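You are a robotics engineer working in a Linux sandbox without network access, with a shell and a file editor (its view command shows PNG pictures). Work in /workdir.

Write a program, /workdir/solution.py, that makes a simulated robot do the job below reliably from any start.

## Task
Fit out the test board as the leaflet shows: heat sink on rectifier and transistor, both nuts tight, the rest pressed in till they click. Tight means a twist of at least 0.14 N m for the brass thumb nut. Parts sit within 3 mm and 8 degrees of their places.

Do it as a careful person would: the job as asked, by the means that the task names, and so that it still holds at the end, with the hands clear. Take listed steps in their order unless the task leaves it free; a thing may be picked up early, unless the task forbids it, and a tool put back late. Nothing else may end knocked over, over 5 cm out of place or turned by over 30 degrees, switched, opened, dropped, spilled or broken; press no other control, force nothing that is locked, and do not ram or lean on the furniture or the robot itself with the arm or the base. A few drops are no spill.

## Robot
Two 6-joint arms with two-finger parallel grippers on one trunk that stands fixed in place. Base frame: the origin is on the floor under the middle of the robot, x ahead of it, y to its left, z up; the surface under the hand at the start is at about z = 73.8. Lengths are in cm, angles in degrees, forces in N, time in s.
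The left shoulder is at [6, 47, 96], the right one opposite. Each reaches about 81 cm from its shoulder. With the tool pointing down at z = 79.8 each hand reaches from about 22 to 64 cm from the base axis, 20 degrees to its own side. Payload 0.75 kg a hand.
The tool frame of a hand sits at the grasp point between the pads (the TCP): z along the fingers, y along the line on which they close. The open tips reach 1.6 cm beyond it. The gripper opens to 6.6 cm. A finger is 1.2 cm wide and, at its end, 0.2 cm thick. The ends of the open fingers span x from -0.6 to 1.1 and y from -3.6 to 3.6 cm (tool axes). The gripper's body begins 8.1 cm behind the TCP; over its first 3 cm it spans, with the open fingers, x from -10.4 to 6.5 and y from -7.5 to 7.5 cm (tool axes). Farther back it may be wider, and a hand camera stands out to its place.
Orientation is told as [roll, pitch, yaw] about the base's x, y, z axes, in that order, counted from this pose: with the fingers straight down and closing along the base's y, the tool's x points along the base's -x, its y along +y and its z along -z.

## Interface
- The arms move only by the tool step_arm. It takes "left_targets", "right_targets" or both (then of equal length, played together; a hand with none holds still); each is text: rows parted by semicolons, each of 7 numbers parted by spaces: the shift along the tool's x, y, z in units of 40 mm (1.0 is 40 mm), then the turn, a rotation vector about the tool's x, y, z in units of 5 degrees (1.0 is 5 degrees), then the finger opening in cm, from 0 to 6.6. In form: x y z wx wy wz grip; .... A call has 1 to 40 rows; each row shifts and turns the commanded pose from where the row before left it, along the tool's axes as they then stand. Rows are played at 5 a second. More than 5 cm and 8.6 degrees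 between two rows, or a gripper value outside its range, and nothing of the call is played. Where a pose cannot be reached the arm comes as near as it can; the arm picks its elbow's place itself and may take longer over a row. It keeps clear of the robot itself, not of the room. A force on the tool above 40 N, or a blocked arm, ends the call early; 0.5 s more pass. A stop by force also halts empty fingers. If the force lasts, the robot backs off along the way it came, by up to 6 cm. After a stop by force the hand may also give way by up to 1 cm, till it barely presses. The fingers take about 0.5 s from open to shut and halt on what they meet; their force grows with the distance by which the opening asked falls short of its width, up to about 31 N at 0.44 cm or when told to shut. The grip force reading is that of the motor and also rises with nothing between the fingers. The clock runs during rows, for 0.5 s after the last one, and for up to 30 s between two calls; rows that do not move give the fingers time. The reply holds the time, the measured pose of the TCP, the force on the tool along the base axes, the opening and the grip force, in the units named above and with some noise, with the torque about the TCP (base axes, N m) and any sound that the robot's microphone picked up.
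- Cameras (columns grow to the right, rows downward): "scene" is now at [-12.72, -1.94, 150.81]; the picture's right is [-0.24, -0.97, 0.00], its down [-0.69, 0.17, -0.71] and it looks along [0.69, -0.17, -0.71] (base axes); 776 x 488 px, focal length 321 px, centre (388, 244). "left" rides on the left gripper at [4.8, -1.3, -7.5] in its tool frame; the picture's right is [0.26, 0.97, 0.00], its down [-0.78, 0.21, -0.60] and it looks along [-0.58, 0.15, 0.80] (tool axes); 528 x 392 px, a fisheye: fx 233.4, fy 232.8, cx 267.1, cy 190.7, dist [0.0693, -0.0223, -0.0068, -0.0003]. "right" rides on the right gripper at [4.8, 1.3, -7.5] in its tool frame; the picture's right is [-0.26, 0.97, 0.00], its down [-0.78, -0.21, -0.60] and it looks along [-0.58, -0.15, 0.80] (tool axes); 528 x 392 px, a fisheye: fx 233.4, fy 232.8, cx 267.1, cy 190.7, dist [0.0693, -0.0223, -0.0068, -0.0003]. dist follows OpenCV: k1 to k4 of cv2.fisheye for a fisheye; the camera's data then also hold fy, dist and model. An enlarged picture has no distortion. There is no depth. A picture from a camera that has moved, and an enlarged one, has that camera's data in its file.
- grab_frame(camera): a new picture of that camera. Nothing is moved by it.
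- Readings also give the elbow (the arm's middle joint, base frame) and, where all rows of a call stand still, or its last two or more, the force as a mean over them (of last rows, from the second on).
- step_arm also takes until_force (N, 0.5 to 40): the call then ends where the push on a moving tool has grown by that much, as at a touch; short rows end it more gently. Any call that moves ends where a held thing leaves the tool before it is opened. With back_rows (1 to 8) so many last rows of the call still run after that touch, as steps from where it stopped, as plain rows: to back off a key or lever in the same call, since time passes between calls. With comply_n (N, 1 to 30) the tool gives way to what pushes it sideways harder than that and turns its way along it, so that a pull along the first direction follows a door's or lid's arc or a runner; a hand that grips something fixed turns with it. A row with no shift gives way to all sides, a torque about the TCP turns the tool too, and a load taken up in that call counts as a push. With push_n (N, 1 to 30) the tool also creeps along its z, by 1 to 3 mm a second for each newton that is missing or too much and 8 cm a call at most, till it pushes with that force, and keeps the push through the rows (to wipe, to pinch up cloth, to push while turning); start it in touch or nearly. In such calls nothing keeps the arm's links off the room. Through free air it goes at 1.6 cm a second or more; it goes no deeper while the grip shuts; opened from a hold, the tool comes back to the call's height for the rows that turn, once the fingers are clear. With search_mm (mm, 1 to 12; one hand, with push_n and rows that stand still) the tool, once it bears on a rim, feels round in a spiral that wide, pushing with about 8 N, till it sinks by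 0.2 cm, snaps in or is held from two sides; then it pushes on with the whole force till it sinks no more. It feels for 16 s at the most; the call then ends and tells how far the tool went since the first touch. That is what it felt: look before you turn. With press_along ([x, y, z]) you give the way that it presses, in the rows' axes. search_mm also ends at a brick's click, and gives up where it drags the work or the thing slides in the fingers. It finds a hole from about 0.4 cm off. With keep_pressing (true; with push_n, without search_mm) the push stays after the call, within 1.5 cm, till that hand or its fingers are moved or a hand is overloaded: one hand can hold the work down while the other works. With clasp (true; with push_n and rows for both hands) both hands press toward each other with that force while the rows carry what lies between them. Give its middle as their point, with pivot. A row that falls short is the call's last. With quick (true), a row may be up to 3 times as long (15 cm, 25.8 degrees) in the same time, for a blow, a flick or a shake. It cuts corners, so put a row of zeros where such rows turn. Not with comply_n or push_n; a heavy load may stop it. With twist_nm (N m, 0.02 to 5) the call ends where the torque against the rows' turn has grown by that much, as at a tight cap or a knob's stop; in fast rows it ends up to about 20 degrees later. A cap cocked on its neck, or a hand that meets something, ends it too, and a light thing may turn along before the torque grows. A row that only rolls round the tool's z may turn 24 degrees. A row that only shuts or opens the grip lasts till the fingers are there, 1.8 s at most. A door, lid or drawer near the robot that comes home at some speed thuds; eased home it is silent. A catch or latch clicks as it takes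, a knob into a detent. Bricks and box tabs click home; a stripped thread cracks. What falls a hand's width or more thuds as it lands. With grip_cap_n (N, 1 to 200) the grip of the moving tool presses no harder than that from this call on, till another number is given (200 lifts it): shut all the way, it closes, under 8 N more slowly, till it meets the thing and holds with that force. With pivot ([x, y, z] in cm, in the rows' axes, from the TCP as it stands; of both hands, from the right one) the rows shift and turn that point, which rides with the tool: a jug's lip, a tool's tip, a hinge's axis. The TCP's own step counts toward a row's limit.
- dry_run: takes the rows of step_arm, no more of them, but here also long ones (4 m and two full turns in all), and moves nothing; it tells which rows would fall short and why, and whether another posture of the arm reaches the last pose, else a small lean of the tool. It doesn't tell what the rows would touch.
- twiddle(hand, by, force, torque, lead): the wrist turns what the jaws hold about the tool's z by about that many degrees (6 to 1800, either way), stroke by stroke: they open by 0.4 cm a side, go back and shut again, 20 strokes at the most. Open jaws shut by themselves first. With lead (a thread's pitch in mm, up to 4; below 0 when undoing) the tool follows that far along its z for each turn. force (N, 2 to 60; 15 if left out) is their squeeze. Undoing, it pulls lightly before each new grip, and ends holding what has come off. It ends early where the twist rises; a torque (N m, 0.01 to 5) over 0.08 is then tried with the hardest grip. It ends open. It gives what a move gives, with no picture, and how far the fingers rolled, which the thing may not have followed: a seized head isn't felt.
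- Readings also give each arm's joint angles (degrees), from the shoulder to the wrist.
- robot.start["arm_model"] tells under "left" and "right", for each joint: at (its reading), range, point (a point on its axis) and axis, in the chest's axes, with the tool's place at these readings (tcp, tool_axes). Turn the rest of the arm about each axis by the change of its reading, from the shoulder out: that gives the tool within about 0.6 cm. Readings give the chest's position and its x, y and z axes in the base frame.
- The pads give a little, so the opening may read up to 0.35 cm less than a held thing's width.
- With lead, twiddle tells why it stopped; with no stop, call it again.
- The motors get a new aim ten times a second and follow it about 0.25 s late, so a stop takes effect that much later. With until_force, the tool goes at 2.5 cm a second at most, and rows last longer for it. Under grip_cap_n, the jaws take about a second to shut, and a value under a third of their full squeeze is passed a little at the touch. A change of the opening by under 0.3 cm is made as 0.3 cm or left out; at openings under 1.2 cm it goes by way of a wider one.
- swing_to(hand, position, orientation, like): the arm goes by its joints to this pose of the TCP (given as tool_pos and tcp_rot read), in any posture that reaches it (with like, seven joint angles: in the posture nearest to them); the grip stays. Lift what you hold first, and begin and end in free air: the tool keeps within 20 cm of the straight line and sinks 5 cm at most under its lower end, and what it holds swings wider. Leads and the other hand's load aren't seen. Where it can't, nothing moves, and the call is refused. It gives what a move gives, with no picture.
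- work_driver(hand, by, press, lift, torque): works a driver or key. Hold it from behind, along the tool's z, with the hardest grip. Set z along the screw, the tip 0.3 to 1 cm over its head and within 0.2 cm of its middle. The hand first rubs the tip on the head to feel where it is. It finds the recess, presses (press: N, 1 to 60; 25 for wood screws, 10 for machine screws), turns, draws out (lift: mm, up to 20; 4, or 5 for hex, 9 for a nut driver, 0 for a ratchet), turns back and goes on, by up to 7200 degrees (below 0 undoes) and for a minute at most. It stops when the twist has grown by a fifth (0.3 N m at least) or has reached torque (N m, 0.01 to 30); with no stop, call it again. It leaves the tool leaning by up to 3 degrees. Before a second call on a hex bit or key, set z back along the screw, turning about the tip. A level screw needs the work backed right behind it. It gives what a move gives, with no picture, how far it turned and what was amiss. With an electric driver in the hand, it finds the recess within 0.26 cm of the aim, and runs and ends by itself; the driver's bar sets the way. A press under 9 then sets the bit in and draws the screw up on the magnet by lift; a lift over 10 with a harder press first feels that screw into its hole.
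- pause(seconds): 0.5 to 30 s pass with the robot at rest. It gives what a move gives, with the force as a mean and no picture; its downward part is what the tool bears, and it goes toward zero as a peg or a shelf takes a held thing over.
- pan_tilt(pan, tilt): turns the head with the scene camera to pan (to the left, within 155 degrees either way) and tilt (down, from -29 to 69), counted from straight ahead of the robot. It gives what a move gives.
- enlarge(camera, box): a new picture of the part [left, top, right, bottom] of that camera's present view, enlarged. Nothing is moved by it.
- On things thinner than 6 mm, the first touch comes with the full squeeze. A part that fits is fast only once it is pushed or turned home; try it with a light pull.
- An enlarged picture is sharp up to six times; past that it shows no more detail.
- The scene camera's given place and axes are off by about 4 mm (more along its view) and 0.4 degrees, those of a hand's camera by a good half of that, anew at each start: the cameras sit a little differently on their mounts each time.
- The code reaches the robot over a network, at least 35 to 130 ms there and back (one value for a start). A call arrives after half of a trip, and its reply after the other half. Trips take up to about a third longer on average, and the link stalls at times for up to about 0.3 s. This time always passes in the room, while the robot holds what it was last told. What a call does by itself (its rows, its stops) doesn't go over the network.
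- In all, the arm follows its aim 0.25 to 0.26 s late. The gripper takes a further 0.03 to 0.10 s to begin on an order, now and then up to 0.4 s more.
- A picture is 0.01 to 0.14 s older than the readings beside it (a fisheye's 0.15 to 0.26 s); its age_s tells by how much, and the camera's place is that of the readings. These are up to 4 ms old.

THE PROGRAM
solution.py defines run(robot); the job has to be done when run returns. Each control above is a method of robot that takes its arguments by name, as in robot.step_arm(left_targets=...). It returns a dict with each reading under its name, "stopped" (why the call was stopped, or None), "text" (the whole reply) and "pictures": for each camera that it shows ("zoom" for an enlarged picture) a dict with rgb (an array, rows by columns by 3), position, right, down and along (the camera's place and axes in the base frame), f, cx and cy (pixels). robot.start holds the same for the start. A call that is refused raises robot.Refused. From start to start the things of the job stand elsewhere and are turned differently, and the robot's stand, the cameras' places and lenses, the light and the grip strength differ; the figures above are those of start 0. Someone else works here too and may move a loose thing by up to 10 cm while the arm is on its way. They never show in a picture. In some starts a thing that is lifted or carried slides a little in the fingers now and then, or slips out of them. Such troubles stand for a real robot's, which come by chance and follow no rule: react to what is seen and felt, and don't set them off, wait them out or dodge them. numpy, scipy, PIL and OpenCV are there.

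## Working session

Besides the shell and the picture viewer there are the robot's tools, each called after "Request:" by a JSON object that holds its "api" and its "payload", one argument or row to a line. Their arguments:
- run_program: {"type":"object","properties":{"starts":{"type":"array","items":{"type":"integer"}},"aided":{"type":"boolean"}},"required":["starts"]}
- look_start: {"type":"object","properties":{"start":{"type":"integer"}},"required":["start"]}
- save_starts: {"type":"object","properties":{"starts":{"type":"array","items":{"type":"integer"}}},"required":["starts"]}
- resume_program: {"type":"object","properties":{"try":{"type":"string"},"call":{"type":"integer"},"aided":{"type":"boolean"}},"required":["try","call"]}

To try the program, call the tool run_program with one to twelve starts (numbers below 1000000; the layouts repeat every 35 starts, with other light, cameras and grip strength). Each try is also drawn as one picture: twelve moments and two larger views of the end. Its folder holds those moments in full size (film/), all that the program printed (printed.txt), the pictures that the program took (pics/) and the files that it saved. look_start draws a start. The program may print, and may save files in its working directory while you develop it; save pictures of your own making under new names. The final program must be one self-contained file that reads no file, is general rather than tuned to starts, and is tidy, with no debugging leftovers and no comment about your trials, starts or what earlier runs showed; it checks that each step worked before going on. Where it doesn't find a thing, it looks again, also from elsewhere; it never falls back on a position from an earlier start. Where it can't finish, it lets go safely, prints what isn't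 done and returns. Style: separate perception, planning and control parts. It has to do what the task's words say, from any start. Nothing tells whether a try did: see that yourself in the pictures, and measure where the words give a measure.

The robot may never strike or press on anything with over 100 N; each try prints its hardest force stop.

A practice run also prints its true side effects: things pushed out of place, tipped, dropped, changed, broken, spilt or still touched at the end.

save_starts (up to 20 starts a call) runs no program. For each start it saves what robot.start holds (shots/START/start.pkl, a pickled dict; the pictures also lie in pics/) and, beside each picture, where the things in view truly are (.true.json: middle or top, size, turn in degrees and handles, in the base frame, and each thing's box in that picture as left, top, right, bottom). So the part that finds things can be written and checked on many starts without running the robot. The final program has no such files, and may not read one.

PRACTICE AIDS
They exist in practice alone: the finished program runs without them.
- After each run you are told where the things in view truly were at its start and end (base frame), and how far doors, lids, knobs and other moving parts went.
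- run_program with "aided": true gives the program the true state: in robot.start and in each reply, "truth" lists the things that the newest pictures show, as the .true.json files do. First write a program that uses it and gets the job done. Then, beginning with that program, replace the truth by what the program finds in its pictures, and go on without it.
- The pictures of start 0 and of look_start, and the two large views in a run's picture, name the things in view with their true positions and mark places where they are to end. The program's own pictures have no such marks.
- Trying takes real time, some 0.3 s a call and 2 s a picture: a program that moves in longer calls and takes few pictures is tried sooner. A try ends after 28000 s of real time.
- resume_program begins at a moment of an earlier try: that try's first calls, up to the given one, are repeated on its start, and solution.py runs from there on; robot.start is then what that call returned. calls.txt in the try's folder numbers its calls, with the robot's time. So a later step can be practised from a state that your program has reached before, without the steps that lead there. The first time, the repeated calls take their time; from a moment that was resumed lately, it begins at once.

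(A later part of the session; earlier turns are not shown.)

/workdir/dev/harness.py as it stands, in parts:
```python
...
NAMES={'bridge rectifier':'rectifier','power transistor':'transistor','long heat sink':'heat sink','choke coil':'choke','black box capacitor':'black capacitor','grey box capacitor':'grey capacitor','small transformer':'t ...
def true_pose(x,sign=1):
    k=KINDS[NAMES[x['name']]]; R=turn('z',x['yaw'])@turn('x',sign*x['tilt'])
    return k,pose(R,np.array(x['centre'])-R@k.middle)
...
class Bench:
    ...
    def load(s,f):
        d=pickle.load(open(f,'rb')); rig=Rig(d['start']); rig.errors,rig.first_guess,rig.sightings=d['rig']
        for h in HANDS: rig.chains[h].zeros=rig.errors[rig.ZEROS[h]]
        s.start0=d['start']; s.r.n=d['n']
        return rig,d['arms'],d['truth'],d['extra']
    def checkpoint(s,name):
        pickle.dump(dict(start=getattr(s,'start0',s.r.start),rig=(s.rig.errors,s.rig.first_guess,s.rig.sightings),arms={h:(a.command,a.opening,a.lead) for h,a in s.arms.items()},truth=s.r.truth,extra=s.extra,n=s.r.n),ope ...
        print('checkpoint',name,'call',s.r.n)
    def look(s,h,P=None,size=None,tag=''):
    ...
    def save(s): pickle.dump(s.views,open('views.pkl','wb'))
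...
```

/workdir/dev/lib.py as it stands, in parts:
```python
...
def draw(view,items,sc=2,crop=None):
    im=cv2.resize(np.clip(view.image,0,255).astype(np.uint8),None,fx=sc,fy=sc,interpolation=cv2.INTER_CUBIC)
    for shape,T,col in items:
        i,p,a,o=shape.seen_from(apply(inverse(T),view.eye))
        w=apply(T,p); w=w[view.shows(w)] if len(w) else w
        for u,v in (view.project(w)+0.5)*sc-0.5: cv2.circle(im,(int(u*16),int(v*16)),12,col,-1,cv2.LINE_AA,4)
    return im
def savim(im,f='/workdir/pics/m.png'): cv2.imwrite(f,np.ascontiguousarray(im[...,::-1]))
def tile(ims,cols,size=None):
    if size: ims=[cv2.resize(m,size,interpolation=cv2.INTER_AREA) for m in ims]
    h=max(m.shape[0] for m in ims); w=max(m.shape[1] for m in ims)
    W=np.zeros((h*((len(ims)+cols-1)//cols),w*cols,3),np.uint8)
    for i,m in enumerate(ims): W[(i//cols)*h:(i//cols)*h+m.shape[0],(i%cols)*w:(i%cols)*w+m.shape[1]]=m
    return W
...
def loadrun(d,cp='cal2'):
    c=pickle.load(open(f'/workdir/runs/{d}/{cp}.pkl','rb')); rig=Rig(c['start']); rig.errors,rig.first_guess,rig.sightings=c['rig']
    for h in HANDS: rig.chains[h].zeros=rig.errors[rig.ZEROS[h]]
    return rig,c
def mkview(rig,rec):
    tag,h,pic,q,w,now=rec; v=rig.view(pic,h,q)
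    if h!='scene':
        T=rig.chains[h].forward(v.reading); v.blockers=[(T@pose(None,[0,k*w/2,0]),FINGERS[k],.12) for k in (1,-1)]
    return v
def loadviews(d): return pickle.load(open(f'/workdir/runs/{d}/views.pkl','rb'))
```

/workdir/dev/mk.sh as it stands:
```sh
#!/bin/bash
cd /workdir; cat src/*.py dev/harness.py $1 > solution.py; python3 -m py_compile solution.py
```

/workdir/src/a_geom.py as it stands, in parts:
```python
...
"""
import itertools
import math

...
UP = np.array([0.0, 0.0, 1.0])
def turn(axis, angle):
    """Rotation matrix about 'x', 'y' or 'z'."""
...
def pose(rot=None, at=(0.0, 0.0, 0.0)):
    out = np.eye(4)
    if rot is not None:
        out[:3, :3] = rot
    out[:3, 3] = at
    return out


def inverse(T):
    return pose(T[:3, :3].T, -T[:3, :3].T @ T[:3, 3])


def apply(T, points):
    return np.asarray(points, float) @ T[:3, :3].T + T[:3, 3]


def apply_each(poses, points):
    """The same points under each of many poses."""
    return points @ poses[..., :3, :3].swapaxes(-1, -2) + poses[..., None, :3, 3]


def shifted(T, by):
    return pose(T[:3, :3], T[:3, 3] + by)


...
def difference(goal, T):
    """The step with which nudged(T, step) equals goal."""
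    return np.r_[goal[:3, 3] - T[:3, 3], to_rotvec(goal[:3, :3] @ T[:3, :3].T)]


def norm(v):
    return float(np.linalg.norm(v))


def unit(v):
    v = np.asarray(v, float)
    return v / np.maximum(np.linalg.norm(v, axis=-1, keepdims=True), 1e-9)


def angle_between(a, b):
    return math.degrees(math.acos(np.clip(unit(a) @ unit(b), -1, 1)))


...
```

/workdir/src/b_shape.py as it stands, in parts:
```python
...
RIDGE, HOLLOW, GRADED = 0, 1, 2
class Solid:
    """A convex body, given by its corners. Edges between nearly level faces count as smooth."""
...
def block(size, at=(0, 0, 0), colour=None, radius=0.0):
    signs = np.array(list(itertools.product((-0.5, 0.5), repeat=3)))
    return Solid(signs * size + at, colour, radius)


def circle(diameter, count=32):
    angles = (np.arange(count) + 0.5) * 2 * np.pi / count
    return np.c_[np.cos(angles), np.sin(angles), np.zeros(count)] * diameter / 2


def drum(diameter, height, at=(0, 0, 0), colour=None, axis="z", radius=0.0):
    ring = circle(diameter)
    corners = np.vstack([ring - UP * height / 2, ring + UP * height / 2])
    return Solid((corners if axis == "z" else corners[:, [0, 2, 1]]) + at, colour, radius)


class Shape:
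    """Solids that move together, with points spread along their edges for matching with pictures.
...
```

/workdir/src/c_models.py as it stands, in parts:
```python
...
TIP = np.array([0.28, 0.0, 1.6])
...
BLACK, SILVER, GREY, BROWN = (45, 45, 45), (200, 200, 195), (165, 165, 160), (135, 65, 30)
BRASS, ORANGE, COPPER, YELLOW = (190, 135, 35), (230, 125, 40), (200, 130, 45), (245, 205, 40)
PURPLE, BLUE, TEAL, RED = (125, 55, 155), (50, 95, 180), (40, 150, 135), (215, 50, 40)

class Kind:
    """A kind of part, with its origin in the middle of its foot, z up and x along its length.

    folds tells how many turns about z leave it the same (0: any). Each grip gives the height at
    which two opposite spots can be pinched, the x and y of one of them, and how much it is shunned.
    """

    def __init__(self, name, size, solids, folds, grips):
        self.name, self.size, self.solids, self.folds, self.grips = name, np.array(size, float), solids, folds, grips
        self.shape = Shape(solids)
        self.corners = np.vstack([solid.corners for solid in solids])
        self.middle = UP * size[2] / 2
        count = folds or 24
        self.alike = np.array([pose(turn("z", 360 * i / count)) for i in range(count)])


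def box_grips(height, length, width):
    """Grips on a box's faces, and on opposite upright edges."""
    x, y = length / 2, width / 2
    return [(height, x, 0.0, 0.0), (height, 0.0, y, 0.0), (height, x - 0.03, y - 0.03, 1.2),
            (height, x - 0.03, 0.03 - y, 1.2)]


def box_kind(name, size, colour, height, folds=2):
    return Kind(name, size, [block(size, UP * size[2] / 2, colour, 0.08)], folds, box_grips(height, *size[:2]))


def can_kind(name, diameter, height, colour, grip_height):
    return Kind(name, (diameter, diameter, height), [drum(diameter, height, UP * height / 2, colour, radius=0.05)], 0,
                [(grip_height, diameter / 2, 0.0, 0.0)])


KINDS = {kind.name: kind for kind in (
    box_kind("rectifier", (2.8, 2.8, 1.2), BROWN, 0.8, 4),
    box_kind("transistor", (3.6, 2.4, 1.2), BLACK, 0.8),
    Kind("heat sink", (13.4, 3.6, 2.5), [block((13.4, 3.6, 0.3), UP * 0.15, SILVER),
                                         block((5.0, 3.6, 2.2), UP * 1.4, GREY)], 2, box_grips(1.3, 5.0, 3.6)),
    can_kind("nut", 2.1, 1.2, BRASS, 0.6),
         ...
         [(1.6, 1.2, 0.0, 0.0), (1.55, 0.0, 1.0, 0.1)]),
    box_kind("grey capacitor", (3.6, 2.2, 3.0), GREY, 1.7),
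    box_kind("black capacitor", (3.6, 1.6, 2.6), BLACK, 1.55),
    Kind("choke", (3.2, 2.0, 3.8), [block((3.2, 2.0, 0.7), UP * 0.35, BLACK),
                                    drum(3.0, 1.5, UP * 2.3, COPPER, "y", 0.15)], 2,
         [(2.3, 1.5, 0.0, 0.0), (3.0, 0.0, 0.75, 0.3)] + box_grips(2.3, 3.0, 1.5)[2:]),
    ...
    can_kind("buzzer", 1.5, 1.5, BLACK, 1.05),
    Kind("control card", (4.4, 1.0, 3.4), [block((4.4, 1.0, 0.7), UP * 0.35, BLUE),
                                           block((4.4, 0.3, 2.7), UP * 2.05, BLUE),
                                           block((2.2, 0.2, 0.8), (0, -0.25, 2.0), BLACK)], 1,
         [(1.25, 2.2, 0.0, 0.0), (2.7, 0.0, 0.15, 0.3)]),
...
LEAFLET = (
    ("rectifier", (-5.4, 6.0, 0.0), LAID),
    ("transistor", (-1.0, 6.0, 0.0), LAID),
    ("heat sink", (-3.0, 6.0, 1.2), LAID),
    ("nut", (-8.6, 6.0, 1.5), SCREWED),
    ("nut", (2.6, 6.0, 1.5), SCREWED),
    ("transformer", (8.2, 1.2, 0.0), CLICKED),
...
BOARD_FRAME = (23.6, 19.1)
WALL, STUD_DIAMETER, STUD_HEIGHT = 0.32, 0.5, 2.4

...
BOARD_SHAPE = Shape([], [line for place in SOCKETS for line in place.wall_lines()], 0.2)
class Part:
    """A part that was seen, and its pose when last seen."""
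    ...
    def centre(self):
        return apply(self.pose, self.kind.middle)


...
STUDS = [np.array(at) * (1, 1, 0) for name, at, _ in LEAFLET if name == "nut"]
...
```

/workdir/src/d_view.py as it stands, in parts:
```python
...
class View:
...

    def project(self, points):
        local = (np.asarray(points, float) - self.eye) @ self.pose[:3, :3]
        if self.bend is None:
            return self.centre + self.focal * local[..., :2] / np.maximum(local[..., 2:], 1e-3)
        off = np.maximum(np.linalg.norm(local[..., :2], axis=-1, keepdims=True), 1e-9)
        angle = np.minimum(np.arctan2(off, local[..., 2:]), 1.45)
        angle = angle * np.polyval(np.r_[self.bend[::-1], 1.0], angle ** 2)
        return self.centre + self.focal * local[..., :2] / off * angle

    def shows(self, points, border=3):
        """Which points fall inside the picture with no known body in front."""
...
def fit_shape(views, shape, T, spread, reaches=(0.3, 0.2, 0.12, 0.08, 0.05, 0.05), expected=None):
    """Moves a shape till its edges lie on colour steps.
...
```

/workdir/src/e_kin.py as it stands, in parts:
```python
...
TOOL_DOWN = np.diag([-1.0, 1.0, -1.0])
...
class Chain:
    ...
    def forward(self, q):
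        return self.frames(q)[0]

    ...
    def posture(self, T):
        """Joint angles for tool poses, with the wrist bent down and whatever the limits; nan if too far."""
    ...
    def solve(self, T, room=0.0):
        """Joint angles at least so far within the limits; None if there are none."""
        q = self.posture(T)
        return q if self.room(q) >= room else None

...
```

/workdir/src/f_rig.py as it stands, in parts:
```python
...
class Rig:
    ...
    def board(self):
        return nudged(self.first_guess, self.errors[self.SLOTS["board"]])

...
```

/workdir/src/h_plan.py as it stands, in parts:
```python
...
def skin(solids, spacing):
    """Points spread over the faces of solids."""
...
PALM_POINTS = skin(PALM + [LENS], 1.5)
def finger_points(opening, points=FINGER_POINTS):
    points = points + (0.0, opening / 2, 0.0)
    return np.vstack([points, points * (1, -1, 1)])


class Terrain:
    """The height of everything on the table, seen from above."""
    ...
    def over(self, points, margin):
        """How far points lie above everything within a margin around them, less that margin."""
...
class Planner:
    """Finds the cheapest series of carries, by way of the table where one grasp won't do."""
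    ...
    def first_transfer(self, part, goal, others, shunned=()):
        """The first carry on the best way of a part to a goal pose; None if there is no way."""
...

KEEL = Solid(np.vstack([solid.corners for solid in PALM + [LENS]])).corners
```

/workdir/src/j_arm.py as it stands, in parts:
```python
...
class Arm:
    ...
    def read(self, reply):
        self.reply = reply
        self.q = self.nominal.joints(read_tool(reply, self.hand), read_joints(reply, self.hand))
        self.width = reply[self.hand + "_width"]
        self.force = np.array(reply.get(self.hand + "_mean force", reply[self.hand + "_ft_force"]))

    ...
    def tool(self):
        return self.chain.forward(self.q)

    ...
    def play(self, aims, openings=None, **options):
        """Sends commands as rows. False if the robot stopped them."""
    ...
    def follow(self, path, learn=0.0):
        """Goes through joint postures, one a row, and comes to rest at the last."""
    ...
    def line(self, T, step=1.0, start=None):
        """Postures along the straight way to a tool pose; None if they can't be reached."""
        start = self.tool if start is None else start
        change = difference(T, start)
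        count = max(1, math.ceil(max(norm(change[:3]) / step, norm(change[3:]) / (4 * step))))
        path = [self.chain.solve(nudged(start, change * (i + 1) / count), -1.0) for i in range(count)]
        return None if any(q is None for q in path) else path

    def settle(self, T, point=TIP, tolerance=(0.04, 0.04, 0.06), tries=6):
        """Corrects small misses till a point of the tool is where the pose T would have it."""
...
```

```bash
cd /workdir && python3 - <<'E'
s=open('src/c_models.py').read()
old=s[s.index('class Kind:'):s.index('def box_grips')]
new='''class Kind:
    """A kind of part, with its origin in the middle of its foot, z up and x along its length.

    folds tells how many turns about z leave it the same (0: any). Each grip gives the height at
    which two opposite spots can be pinched, the x and y of one of them, and how much it is shunned.
    """

    def __init__(self, name, size, solids, folds, grips, shape=None):
        self.name, self.size, self.solids, self.folds, self.grips = name, np.array(size, float), solids, folds, grips
        self.shape = shape or Shape(solids)
        self.corners = np.vstack([solid.corners for solid in solids])
        self.middle = UP * size[2] / 2
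        count = folds or 24
        self.alike = np.array([pose(turn("z", 360 * i / count)) for i in range(count)])


def hole_lines(diameter, at):
    rim = circle(diameter, 12)
    return [(a + at, b + at, UP, -unit(a + b), RIDGE) for a, b in zip(rim, np.roll(rim, -1, 0))]


def heat_sink():
    plate = block((13.4, 3.6, 0.4), UP * 0.2, SILVER)
    fins = [block((5.0, 0.22, 2.1), (0, y, 1.45), SILVER) for y in np.linspace(-1.7, 1.7, 8)]
    holes = hole_lines(0.6, (-5.6, 0, 0.4)) + hole_lines(0.6, (5.6, 0, 0.4))
    return Kind("heat sink", (13.4, 3.6, 2.5), [plate, block((5.0, 3.6, 2.1), UP * 1.45, GREY)], 2,
                box_grips(1.3, 5.0, 3.6), Shape([plate] + fins, holes, 0.25))


'''
s=s.replace(old,new)
old=s[s.index('    Kind("heat sink", (13.4, 3.6, 2.5), [block'):s.index('    box_kind("grey capacitor"')]
new='''    heat_sink(),
    can_kind("nut", 2.1, 1.2, BRASS, 0.6),
    Kind("transformer", (2.4, 2.2, 2.6), [block((2.4, 2.2, 0.8), UP * 0.4, BLACK, 0.05),
                                          block((2.44, 0.84, 1.8), UP * 1.7, BLACK, 0.03),
                                          block((1.68, 2.2, 1.56), UP * 1.6, ORANGE, 0.3)], 2,
         [(1.6, 1.2, 0.0, 0.0), (1.55, 0.0, 1.1, 0.1)]),
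'''
s=s.replace(old,new)
s=s.replace('''[block((3.2, 2.0, 0.7), UP * 0.35, BLACK),
                                    drum(3.0, 1.5, UP * 2.3, COPPER, "y", 0.15)]''','''[block((3.2, 2.0, 0.8), UP * 0.4, BLACK, 0.1),
                                    drum(2.8, 1.42, UP * 2.3, COPPER, "y", 0.15)]''')
s=s.replace('''[block((4.4, 1.0, 0.7), UP * 0.35, BLUE),
                                           block((4.4, 0.3, 2.7), UP * 2.05, BLUE),
                                           block((2.2, 0.2, 0.8), (0, -0.25, 2.0), BLACK)]''','''[block((4.4, 1.0, 0.8), UP * 0.4, BLUE),
                                           block((4.4, 0.28, 2.6), UP * 2.1, BLUE),
                                           block((2.2, 0.2, 0.9), (0, -0.24, 2.06), BLACK)]''')
s=s.replace("(-8.6, 6.0, 1.5)","(-8.6, 6.0, 1.6)").replace("(2.6, 6.0, 1.5)","(2.6, 6.0, 1.6)")
open('src/c_models.py','w').write(s)
E
python3 - <<'E'
exec(open('/workdir/dev/lib.py').read())
ims=[]
for s in (7,14,10,16):
    rig,c=loadrun(f'012_start{s}')
    best=[]
    for rec in loadviews(f'012_start{s}'):
        if rec[0]!='board' or rec[1]=='scene': continue
        v=mkview(rig,rec); f=fit_shape([v],BOARD_SHAPE,rig.board,[1,1,1,5,5,5],(.3,.2,.12,.08,.05))
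        for at in STUDS:
            P=apply(f.pose,[at,at+UP*2.4])
            if v.shows(P,20).all(): best.append((norm(np.diff(v.project(P),axis=0)),v,f,at,rec))
    best.sort(key=lambda x:-x[0])
    for l,v,f,at,rec in best[:3]:
        m=v.project(apply(f.pose,at+UP*1.2)); sc=260/l
        im=cv2.warpAffine(rec[2]['rgb'],np.array([[sc,0,200-sc*m[0]],[0,sc,200-sc*m[1]]]),(400,400),flags=cv2.INTER_CUBIC)
        for z in (0,1,2,2.4):
          for x,y in (v.project(apply(f.pose,circle(.5,12)+at+UP*z))-m)*sc+200: cv2.circle(im,(int(x*16),int(y*16)),14,(255,0,0),-1,cv2.LINE_AA,4)
        ims.append(im)
out=pickle.load(open('dev/partfits.pkl','rb'))
for s,i,k,T,sup,e in out:
    if k=='nut':
        rig,c=loadrun(f'012_start{s}'); rec=loadviews(f'012_start{s}')[i]; v=mkview(rig,rec); print([x for x in rec[5] if 'nut' in x['name']])
        ims.append(cv2.resize(rec[2]['rgb'],(400,400))); ims.append(cv2.resize(draw(v,[(KINDS[k].shape,T,(0,255,0))],1),(400,400)))
savim(tile(ims,4))
E
```

```text
[{'name': 'brass thumb nut', 'centre': [40.2, 21.2, 74.4], 'size': [2.1, 2.1, 1.2], 'yaw': -153.0, 'tilt': 0, 'foot_top_z': [73.8, 75.0]}]
```

View /workdir/pics/m.png

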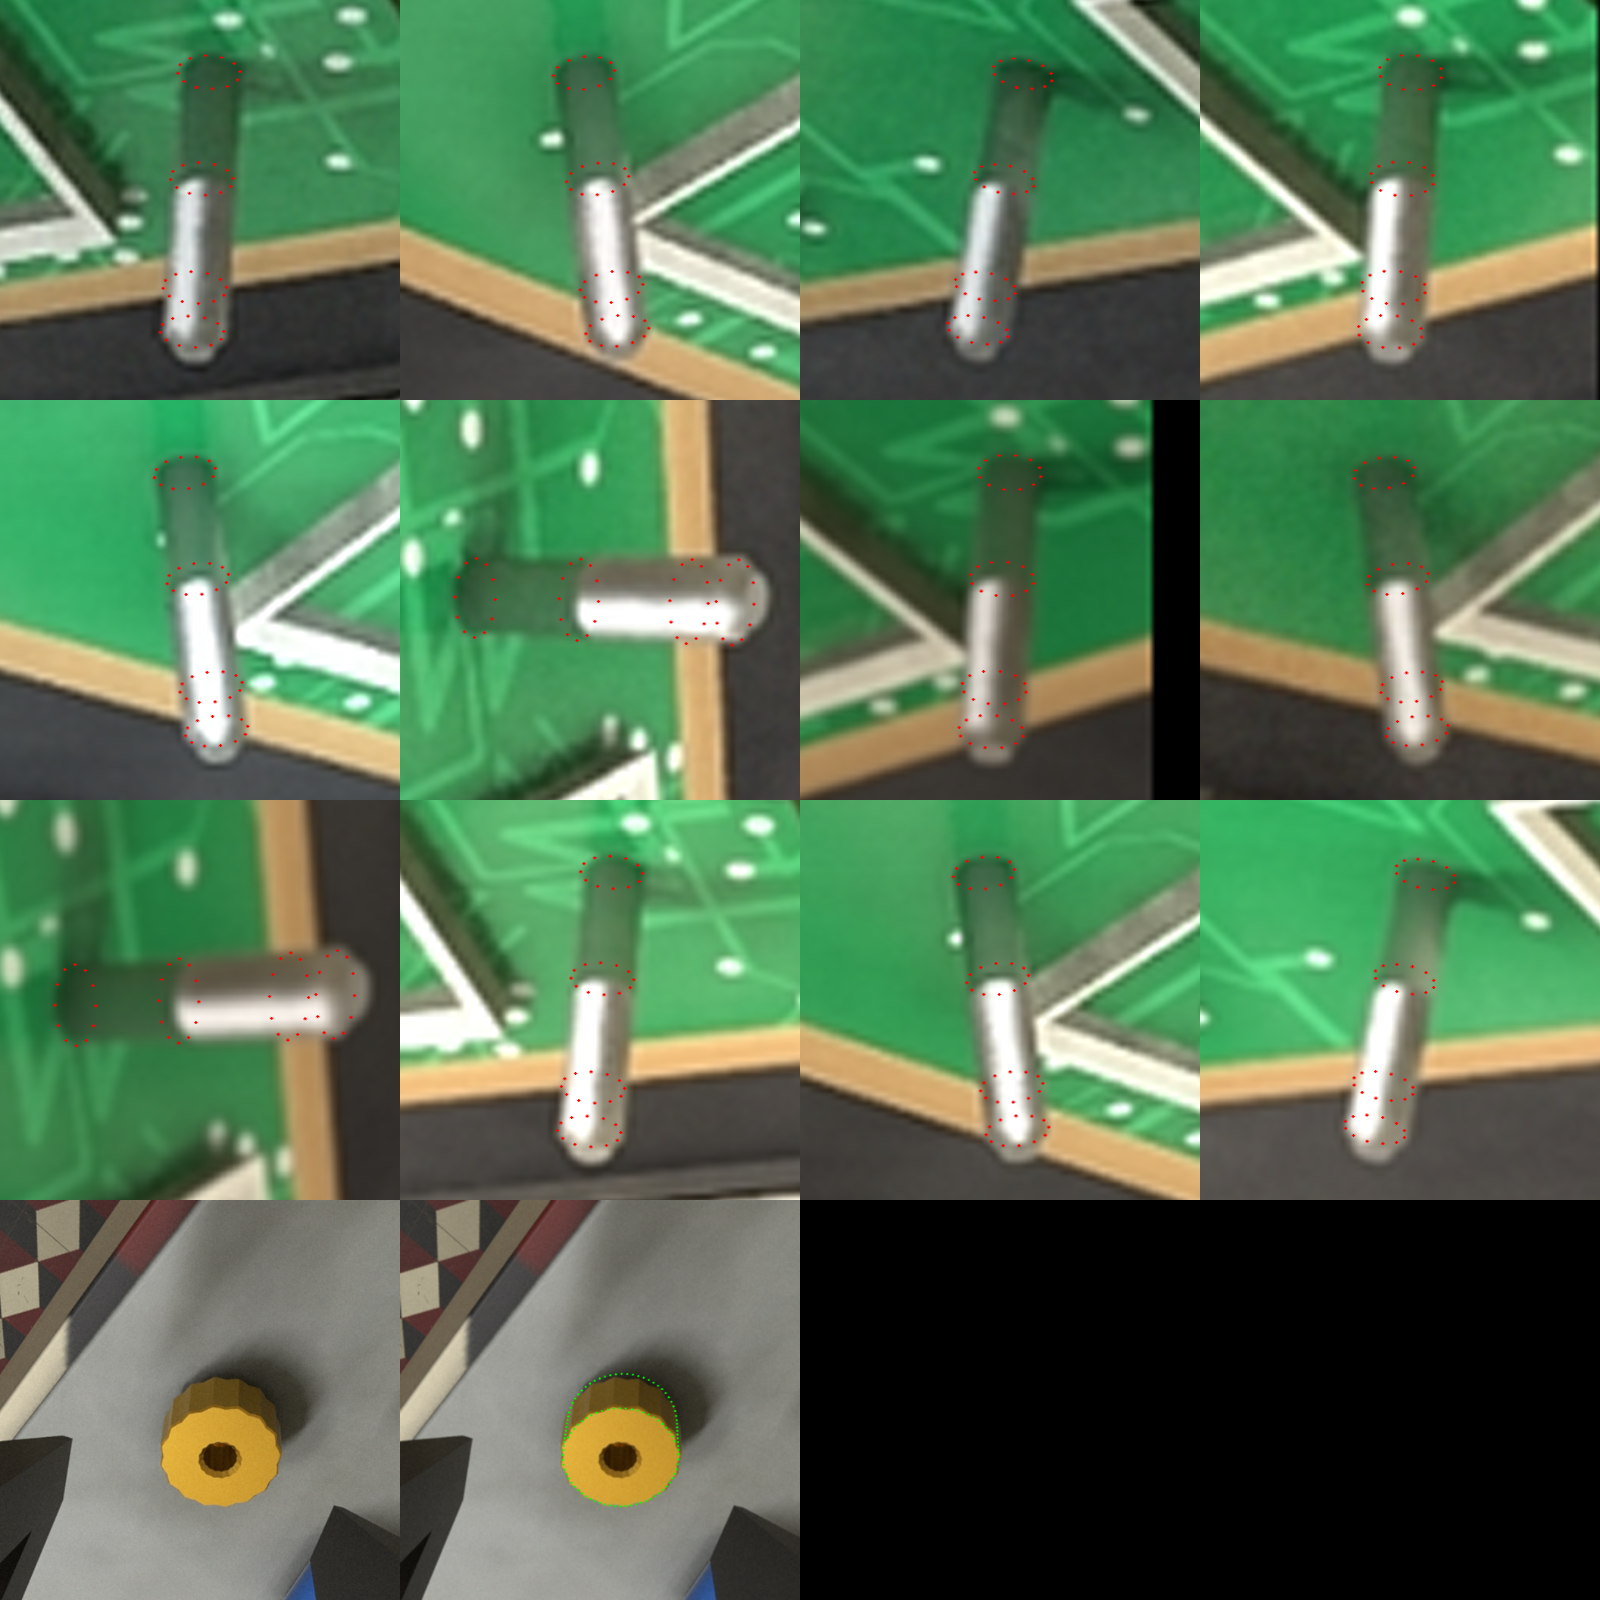

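```bash
cd /workdir && sed -i 's/STUD_HEIGHT = 0.32, 0.5, 2.4/STUD_HEIGHT = 0.32, 0.5, 2.6/' src/c_models.py && python3 - <<'E'
s=open('/workdir/src/a_geom.py').read()
s=s.replace("import itertools\n","import copy\nimport itertools\n")
open('/workdir/src/a_geom.py','w').write(s)
s=open('/workdir/src/d_view.py').read()
s=s.replace('''    def project(self, points):''','''    def within(self, frame):
        """The same view, told in another frame."""
        other, back = copy.copy(self), inverse(frame)
        other.pose = back @ self.pose
        other.blockers = [(back @ T, solids, grow) for T, solids, grow in self.blockers]
        return other

    def project(self, points):''')
open('/workdir/src/d_view.py','w').write(s)
s=open('/workdir/src/h_plan.py').read()
s=s.replace('''KEEL = Solid(''','''def route(chain, q, goal, terrain, points, margin=1.2):
    """Postures from q to a goal posture: straight up, over all that is in the way, and straight down.

    points, in the tool frame, are kept clear of the terrain. None if the arm can't rise high enough.
    """
    ends = [chain.forward(q), chain.forward(goal)]
    count = 3 + int(max(np.abs(goal - q).max() / 5, norm(ends[1][:3, 3] - ends[0][:3, 3]) / 2.5))
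    shares = (1 - np.cos(np.linspace(0, np.pi, count))) / 2
    tools = np.array([chain.forward(q + share * (goal - q)) for share in shares])
    lifts = np.maximum(0, -terrain.over(apply_each(tools, points), margin).min(1))
    lifts = np.max([np.pad(lifts, 2, "edge")[i:i + count] for i in range(5)], 0)
    lifts = np.max(lifts - 0.8 * np.abs(np.subtract.outer(range(count), range(count))), 1)
    rising, sinking = (np.linspace(0, lift, 1 + math.ceil(lift / 0.9))[:-1] for lift in lifts[[0, -1]])
    tools = np.array([shifted(ends[0], UP * lift) for lift in rising[1:]]
                     + [shifted(T, UP * lift) for T, lift in zip(tools, lifts)]
                     + [shifted(ends[1], UP * lift) for lift in sinking[::-1]])
    return tools, chain.posture(tools)


KEEL = Solid(''')
open('/workdir/src/h_plan.py','w').write(s)
E
cat >> dev/harness.py <<'E'
    # ---- first skills, with the truth as a first guess
    def parts(s):
        if 'parts' not in s.extra:
            s.extra['parts']=[(k.name,T) for k,T in (true_pose(x) for n,l in s.r.truth.items() for x in l if n in NAMES)]
        if not hasattr(s,'_p'): s._p=[Part(KINDS[n],T) for n,T in s.extra['parts']]
        return s._p
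    def cp(s,name):
        s.extra['parts']=[(p.kind.name,p.pose) for p in s.parts()]; s.checkpoint(name); s.save()
    def travel(s,h,T,skip=None,held=None,opening=None):
        a=s.arms[h]; q=a.chain.solve(T,-1); assert q is not None,a.chain.posture(T)
        pts=np.vstack([finger_points(a.width),finger_points(opening or a.width),PALM_POINTS]+([apply(held,skin(skip.kind.solids,.5))] if held is not None else []))
        tools,path=route(a.chain,a.q,q,Terrain(s.rig.board,[p for p in s.parts() if p is not skip or held is None]),pts)
        assert np.isfinite(path).all()
        if np.abs(np.diff(path,axis=0)).max()>25: print('jump',np.abs(np.diff(path,axis=0)).max(0))
        if opening is not None: a.opening=opening
        return a.follow(path)
    def block(s,v,skip=()):
        v.blockers+=[(p.pose,p.kind.solids,.05) for p in s.parts() if p not in skip and norm(p.centre-v.eye)<30]
        return v
    def locate(s,h,p,wide=True):
        v=s.block(s.look(h,p.centre,norm(p.kind.size)+3.5,'hover'),[p]); best=None
        for d in ([(x,y,0) for x in(-.5,0,.5) for y in (-.5,0,.5)] if wide else [(0,0,0)]):
            T0=p.pose.copy()
            f=fit_shape([v],p.kind.shape,shifted(T0,d),[1,1,.2,1,1,10],(.4,.3,.2,.12,.08,.05))
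            if best is None or f.support>best.support: best=f
        print('  locate',p.kind.name,difference(best.pose,p.pose),round(best.support,2)); p.pose=best.pose
    def held_fit(s,v,h,p,rel):
        a=s.arms[h]; c=pose(None,p.kind.middle)
        f=fit_shape([v.within(a.chain.forward(v.reading))],p.kind.shape,rel,[.3,.2,.3,3,8,3],(.3,.2,.12,.08,.05,.05))
        print('  in hand',difference(f.pose,rel),round(f.support,2),round(f.length,1)); return f.pose
    def pick(s,p,tr):
        h=tr.hand; a=s.arms[h]; alike=inverse(p.pose)@tr.start; T=tr.start@tr.grasp
        up=apply(p.pose,p.kind.corners)[:,2].max()+1.3-apply(T,TIP)[2]
        s.travel(h,shifted(T,UP*up),opening=min(6.6,tr.width+1.0)); s.locate(h,p)
        T=p.pose@alike@tr.grasp; a.follow(a.line(shifted(T,UP*up),.5)+a.line(T,.5,shifted(T,UP*up)),.5)
        print('  arrive',apply(a.tool,TIP)-apply(T,TIP),difference(a.tool,T)[3:]); print('  settle',a.settle(T,tolerance=(.1,.1,.1),tries=2))
        a.play([a.command]*5,[0]*5); print('  width',a.width,tr.width,a.reply[h+'_grasp_force'])
        rel=inverse(a.tool)@p.pose@alike
        a.follow(a.line(shifted(a.tool,UP*2.5),.5)); print('  width',a.width)
        v=s.look(h,apply(a.tool@rel,p.kind.middle),norm(p.kind.size)+2.5,'held')
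        return s.held_fit(v,h,p,rel)
    def hover(s,h,p,rel,goal,up):
        a=s.arms[h]; s.travel(h,shifted(s.rig.board@goal@inverse(rel),UP*up),p,rel)
        return s.aim(h,p,rel,goal)
    def aim(s,h,p,rel,goal):
        a=s.arms[h]; v=s.block(s.look(h,apply(s.rig.board@goal,p.kind.middle),max(12,norm(p.kind.size)+3),'aim'),[p])
        rel=s.held_fit(v,h,p,rel); v.blockers.append((a.tool@rel,p.kind.solids,.1))
        f=fit_shape([v],BOARD_SHAPE,s.rig.board,[.3,.3,.2,.5,.5,.7],(.4,.3,.2,.12,.08,.05,.05))
        print('  board',difference(f.pose@goal,s.rig.board@goal),round(f.support,2),round(f.length),' part off',difference(a.tool@rel,f.pose@goal))
        return rel,f.pose
E
cat > dev/e7.py <<'E'
def run(robot):
    b=Bench(robot,'/workdir/runs/012_start14/cal2.pkl'); pl=Planner(b.rig); P=b.parts()
    print([p.kind.name for p in P])
    for name,at,fix in LEAFLET[:3]:
        p=[p for p in P if p.kind.name==name][0]; goal=pose(None,at)
        tr=pl.first_transfer(p,b.rig.board@goal,[o for o in P if o is not p]); h=tr.hand; a=b.arms[h]
        print(name,h,tr.final,tr.cost,angle_between((tr.end@tr.grasp)[:3,2],-UP))
        rel=b.pick(p,tr); goal=inverse(b.rig.board)@tr.end
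        rel,B=b.hover(h,p,rel,goal,1.8 if name!='heat sink' else 2.2)
        T=B@goal@inverse(rel); up=.6 if name!='heat sink' else 1.6
        a.follow(a.line(shifted(T,UP*up),.4),.5); print(' settle',a.settle(shifted(T,UP*up),apply(rel,[0,0,0]),(.06,.06,.2),3))
        rel,B=b.aim(h,p,rel,goal); b.cp(name[:4])
        T=B@goal@inverse(rel)
        a.follow(a.line(shifted(T,-UP*.15),.2)); print(' down',difference(a.tool@rel,B@goal),a.force)
        rel,B=b.aim(h,p,rel,goal)
        a.play([a.command]*4,[tr.width+.6]*4); a.follow(a.line(shifted(a.tool,UP*3),.5)); p.pose=b.rig.board@goal
        b.locate(h,p,False)
        b.travel(h,pose(TOOL_DOWN,[32,30 if h=='left' else -30,98]))
    b.cp('end')
E
dev/mk.sh dev/e7.py
```

```text
(no output)
```

Request:
{"api": "resume_program", "payload": {
  "try": "runs/012_start14",
  "call": 38,
  "aided": true
}}

```text
start 14: the program ran to its end; ended at 233 s after 57 calls; force stops 0; side effects: none; picture: runs/013_start14/film.png
truly, at the start (base frame, cm): bridge rectifier middle [28.7, -30.6, 74.4], turned 1.0 degrees; power transistor middle [39.7, 23.4, 74.4], turned -58.0 degrees; long heat sink middle [29.3, -8.2, 75.0], turned -107.0 degrees; choke coil middle [41.0, -36.5, 74.7], turned -5.0 degrees; black box capacitor middle [36.7, -14.9, 74.6], turned 19.0 degrees; black box capacitor middle [24.0, 24.5, 74.6], turned -116.0 degrees; grey box capacitor middle [34.9, -29.0, 74.9], turned 171.0 degrees; small transformer middle [30.4, -21.1, 75.1], turned 116.0 degrees; yellow box capacitor middle [36.0, 17.7, 74.4], turned 108.0 degrees; plug-in relay middle [28.2, -45.4, 74.5], turned 35.0 degrees; blue can capacitor middle [31.1, 26.3, 74.6], turned 51.0 degrees; blue can capacitor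 middle [43.7, -19.3, 74.6], turned -171.0 degrees; purple can capacitor middle [32.0, 13.7, 74.4], turned 118.0 degrees; fuse carrier middle [46.6, -41.6, 74.1], turned -107.0 degrees; control card middle [35.7, -46.5, 73.9], turned -59.0 degrees; round buzzer middle [35.2, -24.6, 74.5], turned 2.0 degrees
truly, at the end (base frame, cm): bridge rectifier middle [25.9, 0.3, 74.4], turned -90.0 degrees; power transistor middle [49.3, 1.2, 76.2], turned -90.0 degrees; long heat sink middle [49.3, 3.3, 78.0], turned -90.0 degrees; choke coil middle [41.0, -36.5, 74.7], turned -5.0 degrees; black box capacitor middle [36.7, -14.9, 74.6], turned 19.0 degrees; black box capacitor middle [24.0, 24.5, 74.6], turned -116.0 degrees; grey box capacitor middle [34.9, -29.0, 74.9], turned 171.0 degrees; small transformer middle [30.4, -21.1, 75.1], turned 116.0 degrees; yellow box capacitor middle [36.0, 17.7, 74.4], turned 108.0 degrees; plug-in relay middle [28.2, -45.4, 74.5], turned 35.0 degrees; blue can capacitor middle [31.1, 26.3, 74.6], turned 51.0 degrees; blue can capacitor middle [43.7, -19.3, 74.6], turned -171.0 degrees; purple can capacitor middle [32.0, 13.7, 74.4], turned 118.0 degrees; fuse carrier middle [46.6, -41.6, 74.1], turned -107.0 degrees; control card middle [35.7, -46.5, 73.9], turned -59.0 degrees; round buzzer middle [35.2, -24.6, 74.5], turned 2.0 degrees
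nd [ 0.04 -0.02  0.21  0.3   5.    0.1 ] 0.99 12.1
  board [0. 0. 0. 0. 0. 0.] 0.0 0  part off [-0.03 -0.08  1.59 -0.52  4.76  0.07]
 settle 0.5422229111600009
  in hand [ 0.01 -0.02 -0.02  0.66  0.51  0.21] 0.95 12.4
  board [0. 0. 0. 0. 0. 0.] 0.0 0  part off [ 0.01  0.    0.56 -0.69  0.36 -0.3 ]
checkpoint rect call 53
 down [ 0.06  0.04  0.16  0.   -0.01 -0.07] [0.9 2.2 2.9]
  in hand [-0.    0.    0.   -0.18  0.09 -0.1 ] 0.94 12.4
  board [-0.02 -0.   -0.02 -0.01 -0.01  0.01] 0.97 1  part off [0.07 0.05 0.18 0.18 0.09 0.03]
  locate rectifier [0.06 0.13 0.   0.65 0.93 0.26] 0.98
transistor left True 1.9883450455244982 19.989821898538803
  locate transistor [ 0.49 -0.38  0.03  0.07  0.   -0.11] 0.98
  arrive [0.03 0.02 0.02] [ 0.08  0.12 -0.05]
  settle 0.44768889232688686
  width 2.28 2.4 33.2
  width 2.28
  in hand [-0.11 -0.08 -0.02 -0.46  0.33  0.02] 1.0 7.7
  in hand [ 0.02  0.    0.   -0.25  0.64 -0.12] 1.0 7.7
  board [-0.03  0.    0.03 -0.01 -0.47  0.02] 0.98 25  part off [ 0.08  0.16  1.9  -0.61  0.68 -0.18]
 settle 0.6497696975897239
  in hand [-0.04  0.02  0.09  0.48  1.63 -0.1 ] 0.9 7.7
  board [ 0.03 -0.09  0.   -0.22 -0.56  0.02] 0.97 30  part off [-0.08  0.06  0.49 -1.53 -0.44  0.38]
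checkpoint tran call 70
 down [-0.11  0.08 -0.16  0.26  0.17  0.19] [ 7.3 -6.4  1.4]
  in hand [ 0.05 -0.   -0.05 -0.17  2.05 -0.16] 0.99 7.9
  board [-0.02 -0.    0.   -0.   -0.51  0.07] 0.96 32  part off [-0.05 -0.03 -0.1  -2.01  0.32  0.22]
  locate transistor [ 0.03 -0.03 -0.06 -0.13 -0.7  -0.08] 0.96
heat sink left True 1.6231704744334414 14.98982238781587
  locate heat sink [ 0.32 -0.3  -0.01  0.47 -0.37  0.28] 0.84
  arrive [-0.15  0.16 -0.08] [ 0.47  0.46 -0.33]
  settle 0.8678878789987085
  width 3.53 3.6 32.9
  width 3.53
  in hand [ 0.02  0.08 -0.09  0.   -0.86  0.29] 0.87 110.7
  in hand [-0.01  0.    0.01 -0.33 -0.09 -0.02] 0.86 115.2
  board [ 0.03 -0.02 -0.01  0.15 -0.3   0.1 ] 0.87 71  part off [ 0.02  0.01  2.26 -0.06  0.54 -0.19]
 settle 0.43403311922483717
  in hand [-0.01 -0.    0.    0.11  0.01  0.01] 0.85 115.5
  board [ 0.01  0.01  0.    0.17 -0.28  0.11] 0.87 75  part off [ 0.03  0.01  1.55  0.07 -0.14 -0.01]
checkpoint heat call 89
 down [-0.14  0.02 -0.    0.03  0.12 -0.22] [-2.4  1.7 -1.1]
  in hand [ 0.01 -0.02 -0.03  0.67  0.12  0.09] 0.86 112.9
  board [-0.01 -0.01 -0.04  0.18 -0.2   0.05] 0.82 89  part off [-0.11  0.04  0.07 -0.11 -0.63 -0.06]
  locate heat sink [-0.01 -0.05 -0.04 -3.88 -0.19 -0.09] 0.85
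checkpoint end call 95
```

```bash
cd /workdir && head -12 runs/013_start14/printed.txt; cat > dev/pv.py <<'E'
exec(open('/workdir/dev/lib.py').read())
import sys
V=loadviews(sys.argv[1]); idx=eval(sys.argv[2]) if len(sys.argv)>2 else range(len(V))
ims=[]
for i in idx:
    if i>=len(V): continue
    im=cv2.resize(V[i][2]['rgb'],(400,400) if V[i][1]!='scene' else (400,252),interpolation=cv2.INTER_AREA); cv2.putText(im,'%d %s'%(i,V[i][0]),(4,14),0,.5,(255,255,0)); ims.append(im)
savim(tile(ims[:16],4))
E
python3 dev/pv.py 013_start14 "range(2,18)"
```

```text
['rectifier', 'transistor', 'heat sink', 'choke', 'black capacitor', 'black capacitor', 'grey capacitor', 'transformer', 'yellow capacitor', 'relay', 'blue can', 'blue can', 'purple can', 'fuse carrier', 'control card', 'buzzer']
rectifier right False 3.164838249241238 4.999999999999919
  locate rectifier [ 0.17 -0.25 -0.08 -0.79 -0.79  0.08] 0.98
  arrive [-0.22 -0.22 -0.08] [-0.38  0.19  0.28]
  settle 1.4051449332616541
  width 2.7 2.8 32.8
  width 2.7
  in hand [-0.05 -0.14 -0.11  0.08  0.36 -0.01] 0.99 10.3
  in hand [ 0.04 -0.02  0.21  0.3   5.    0.1 ] 0.99 12.1
  board [0. 0. 0. 0. 0. 0.] 0.0 0  part off [-0.03 -0.08  1.59 -0.52  4.76  0.07]
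 settle 0.5422229111600009
  in hand [ 0.01 -0.02 -0.02  0.66  0.51  0.21] 0.95 12.4
```

View /workdir/pics/m.png

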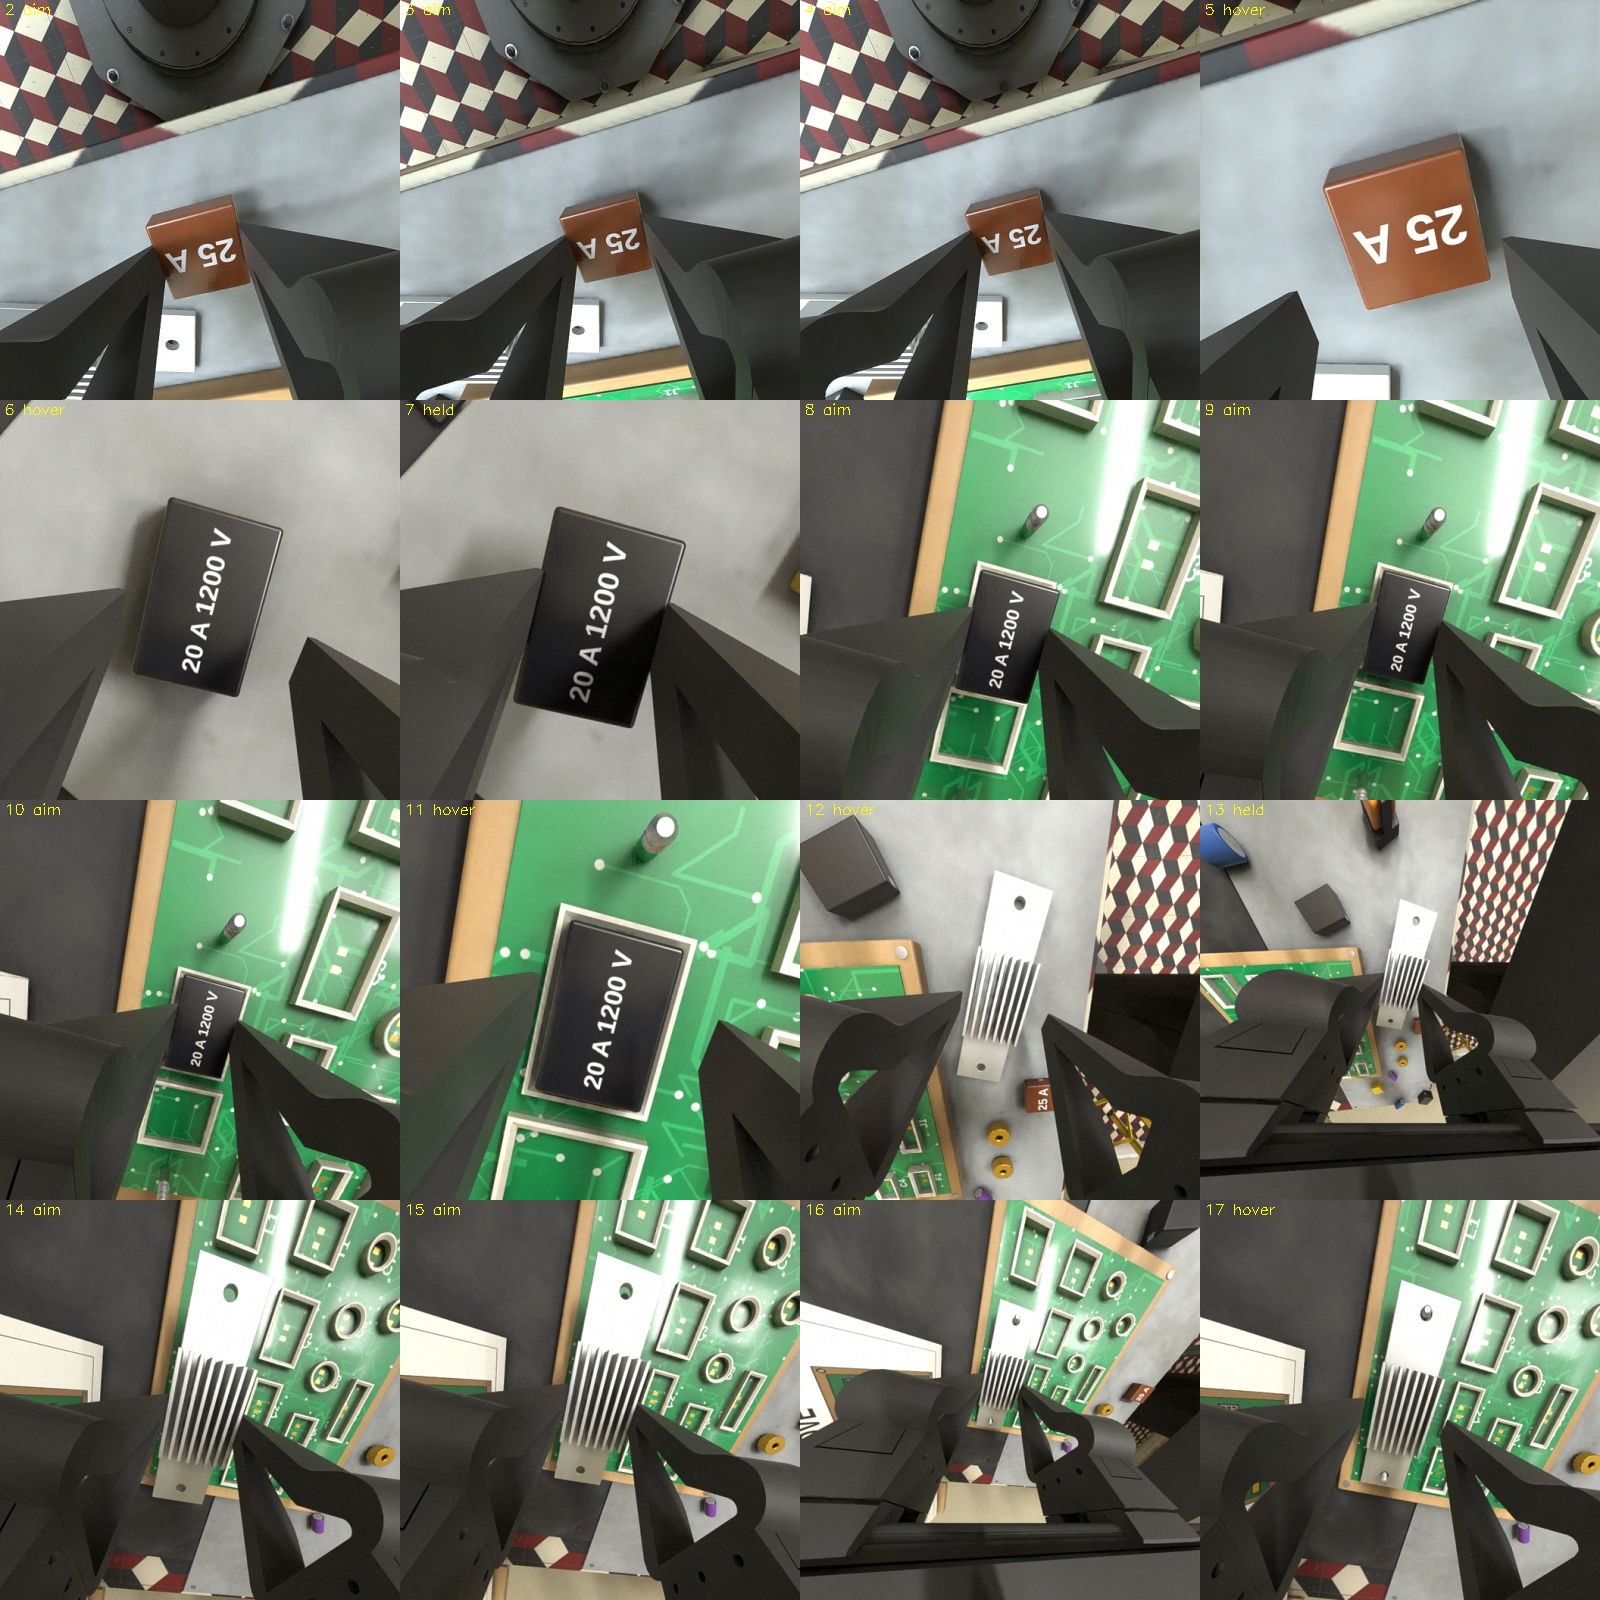

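```bash
cd /workdir && sed -i 's/rel,\[.3,.2,.3,3,8,3\]/rel,[.3,.2,.3,1.5,1.5,2]/' dev/harness.py && cat >> dev/harness.py <<'E'
    def bring(s,p,at,up,pl,near=.6):
        """till the part hovers over its place"""
        P=s.parts()
        for _ in range(3):
            tr=pl.first_transfer(p,s.rig.board@pose(None,at),[o for o in P if o is not p]); h=tr.hand; a=s.arms[h]
            print(p.kind.name,h,tr.final,round(tr.cost,2),'lean',round(angle_between((tr.start@tr.grasp)[:3,2],-UP)),round(angle_between((tr.end@tr.grasp)[:3,2],-UP)),'width',tr.width)
            o=s.arms['left' if h=='right' else 'right']
            if abs(o.tool[1,3])<40: s.travel(o.hand,pose(TOOL_DOWN,[30,44 if h=='right' else -44,102]))
            rel=s.pick(p,tr); s.tr=tr; goal=inverse(s.rig.board)@tr.end
            if tr.final: break
            T=tr.end@inverse(rel); s.travel(h,shifted(T,UP*1),p,rel); a.follow(a.line(shifted(T,-UP*.05),.3))
            a.play([a.command]*4,[tr.width+.8]*4); p.pose=tr.end; a.follow(a.line(shifted(a.tool,UP*3),.5))
        rel,B=s.hover(h,p,rel,goal,up)
        T=shifted(B@goal@inverse(rel),UP*near)
        a.follow(a.line(T,.4),.5); print(' settle',a.settle(T,apply(rel,[0,0,0]),(.06,.06,.2),3))
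        rel,B=s.aim(h,p,rel,goal); s.extra['job']=(h,P.index(p),rel,B,goal,tr.width)
        return h,rel,B,goal
    def job(s):
        h,i,rel,B,goal,w=s.extra['job']; return h,s.arms[h],s.parts()[i],rel,B,goal,w
    def release(s,h,p,goal,w):
        a=s.arms[h]; a.play([a.command]*4,[w+.6]*4); a.follow(a.line(shifted(a.tool,UP*3),.5)); p.pose=s.rig.board@goal; s.locate(h,p,False)
    def find(s,name): 
        P=s.parts()
        if name=='nut' and not any(p.kind.name=='nut' for p in P): P+=[Part(*true_pose(x)) for x in s.r.truth['brass thumb nut']]
        return [p for p in P if p.kind.name==name and p.centre[2]<75.6][0]
E
cat > dev/e8.py <<'E'
def run(robot):
    b=Bench(robot,'/workdir/runs/012_start14/cal2.pkl'); pl=Planner(b.rig)
    b.look('scene',b.rig.board[:3,3]+[-14,3,-1],14); b.find('nut')
    for name,at,fix in LEAFLET[:3]:
        p=b.find(name); big=name=='heat sink'
        h,rel,B,goal=b.bring(p,at,2.2 if big else 1.8,pl,1.6 if big else .6); a=b.arms[h]
        T=B@goal@inverse(rel)
        a.follow(a.line(shifted(T,-UP*.1),.2)); print(' down',difference(a.tool@rel,B@goal),a.force)
        b.release(h,p,goal,b.tr.width)
    b.cp('laid')
    p=b.find('nut'); b.bring(p,LEAFLET[3][1],2.5,pl,1.3); b.cp('nut')
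E
dev/mk.sh dev/e8.py
```

```text
(no output)
```

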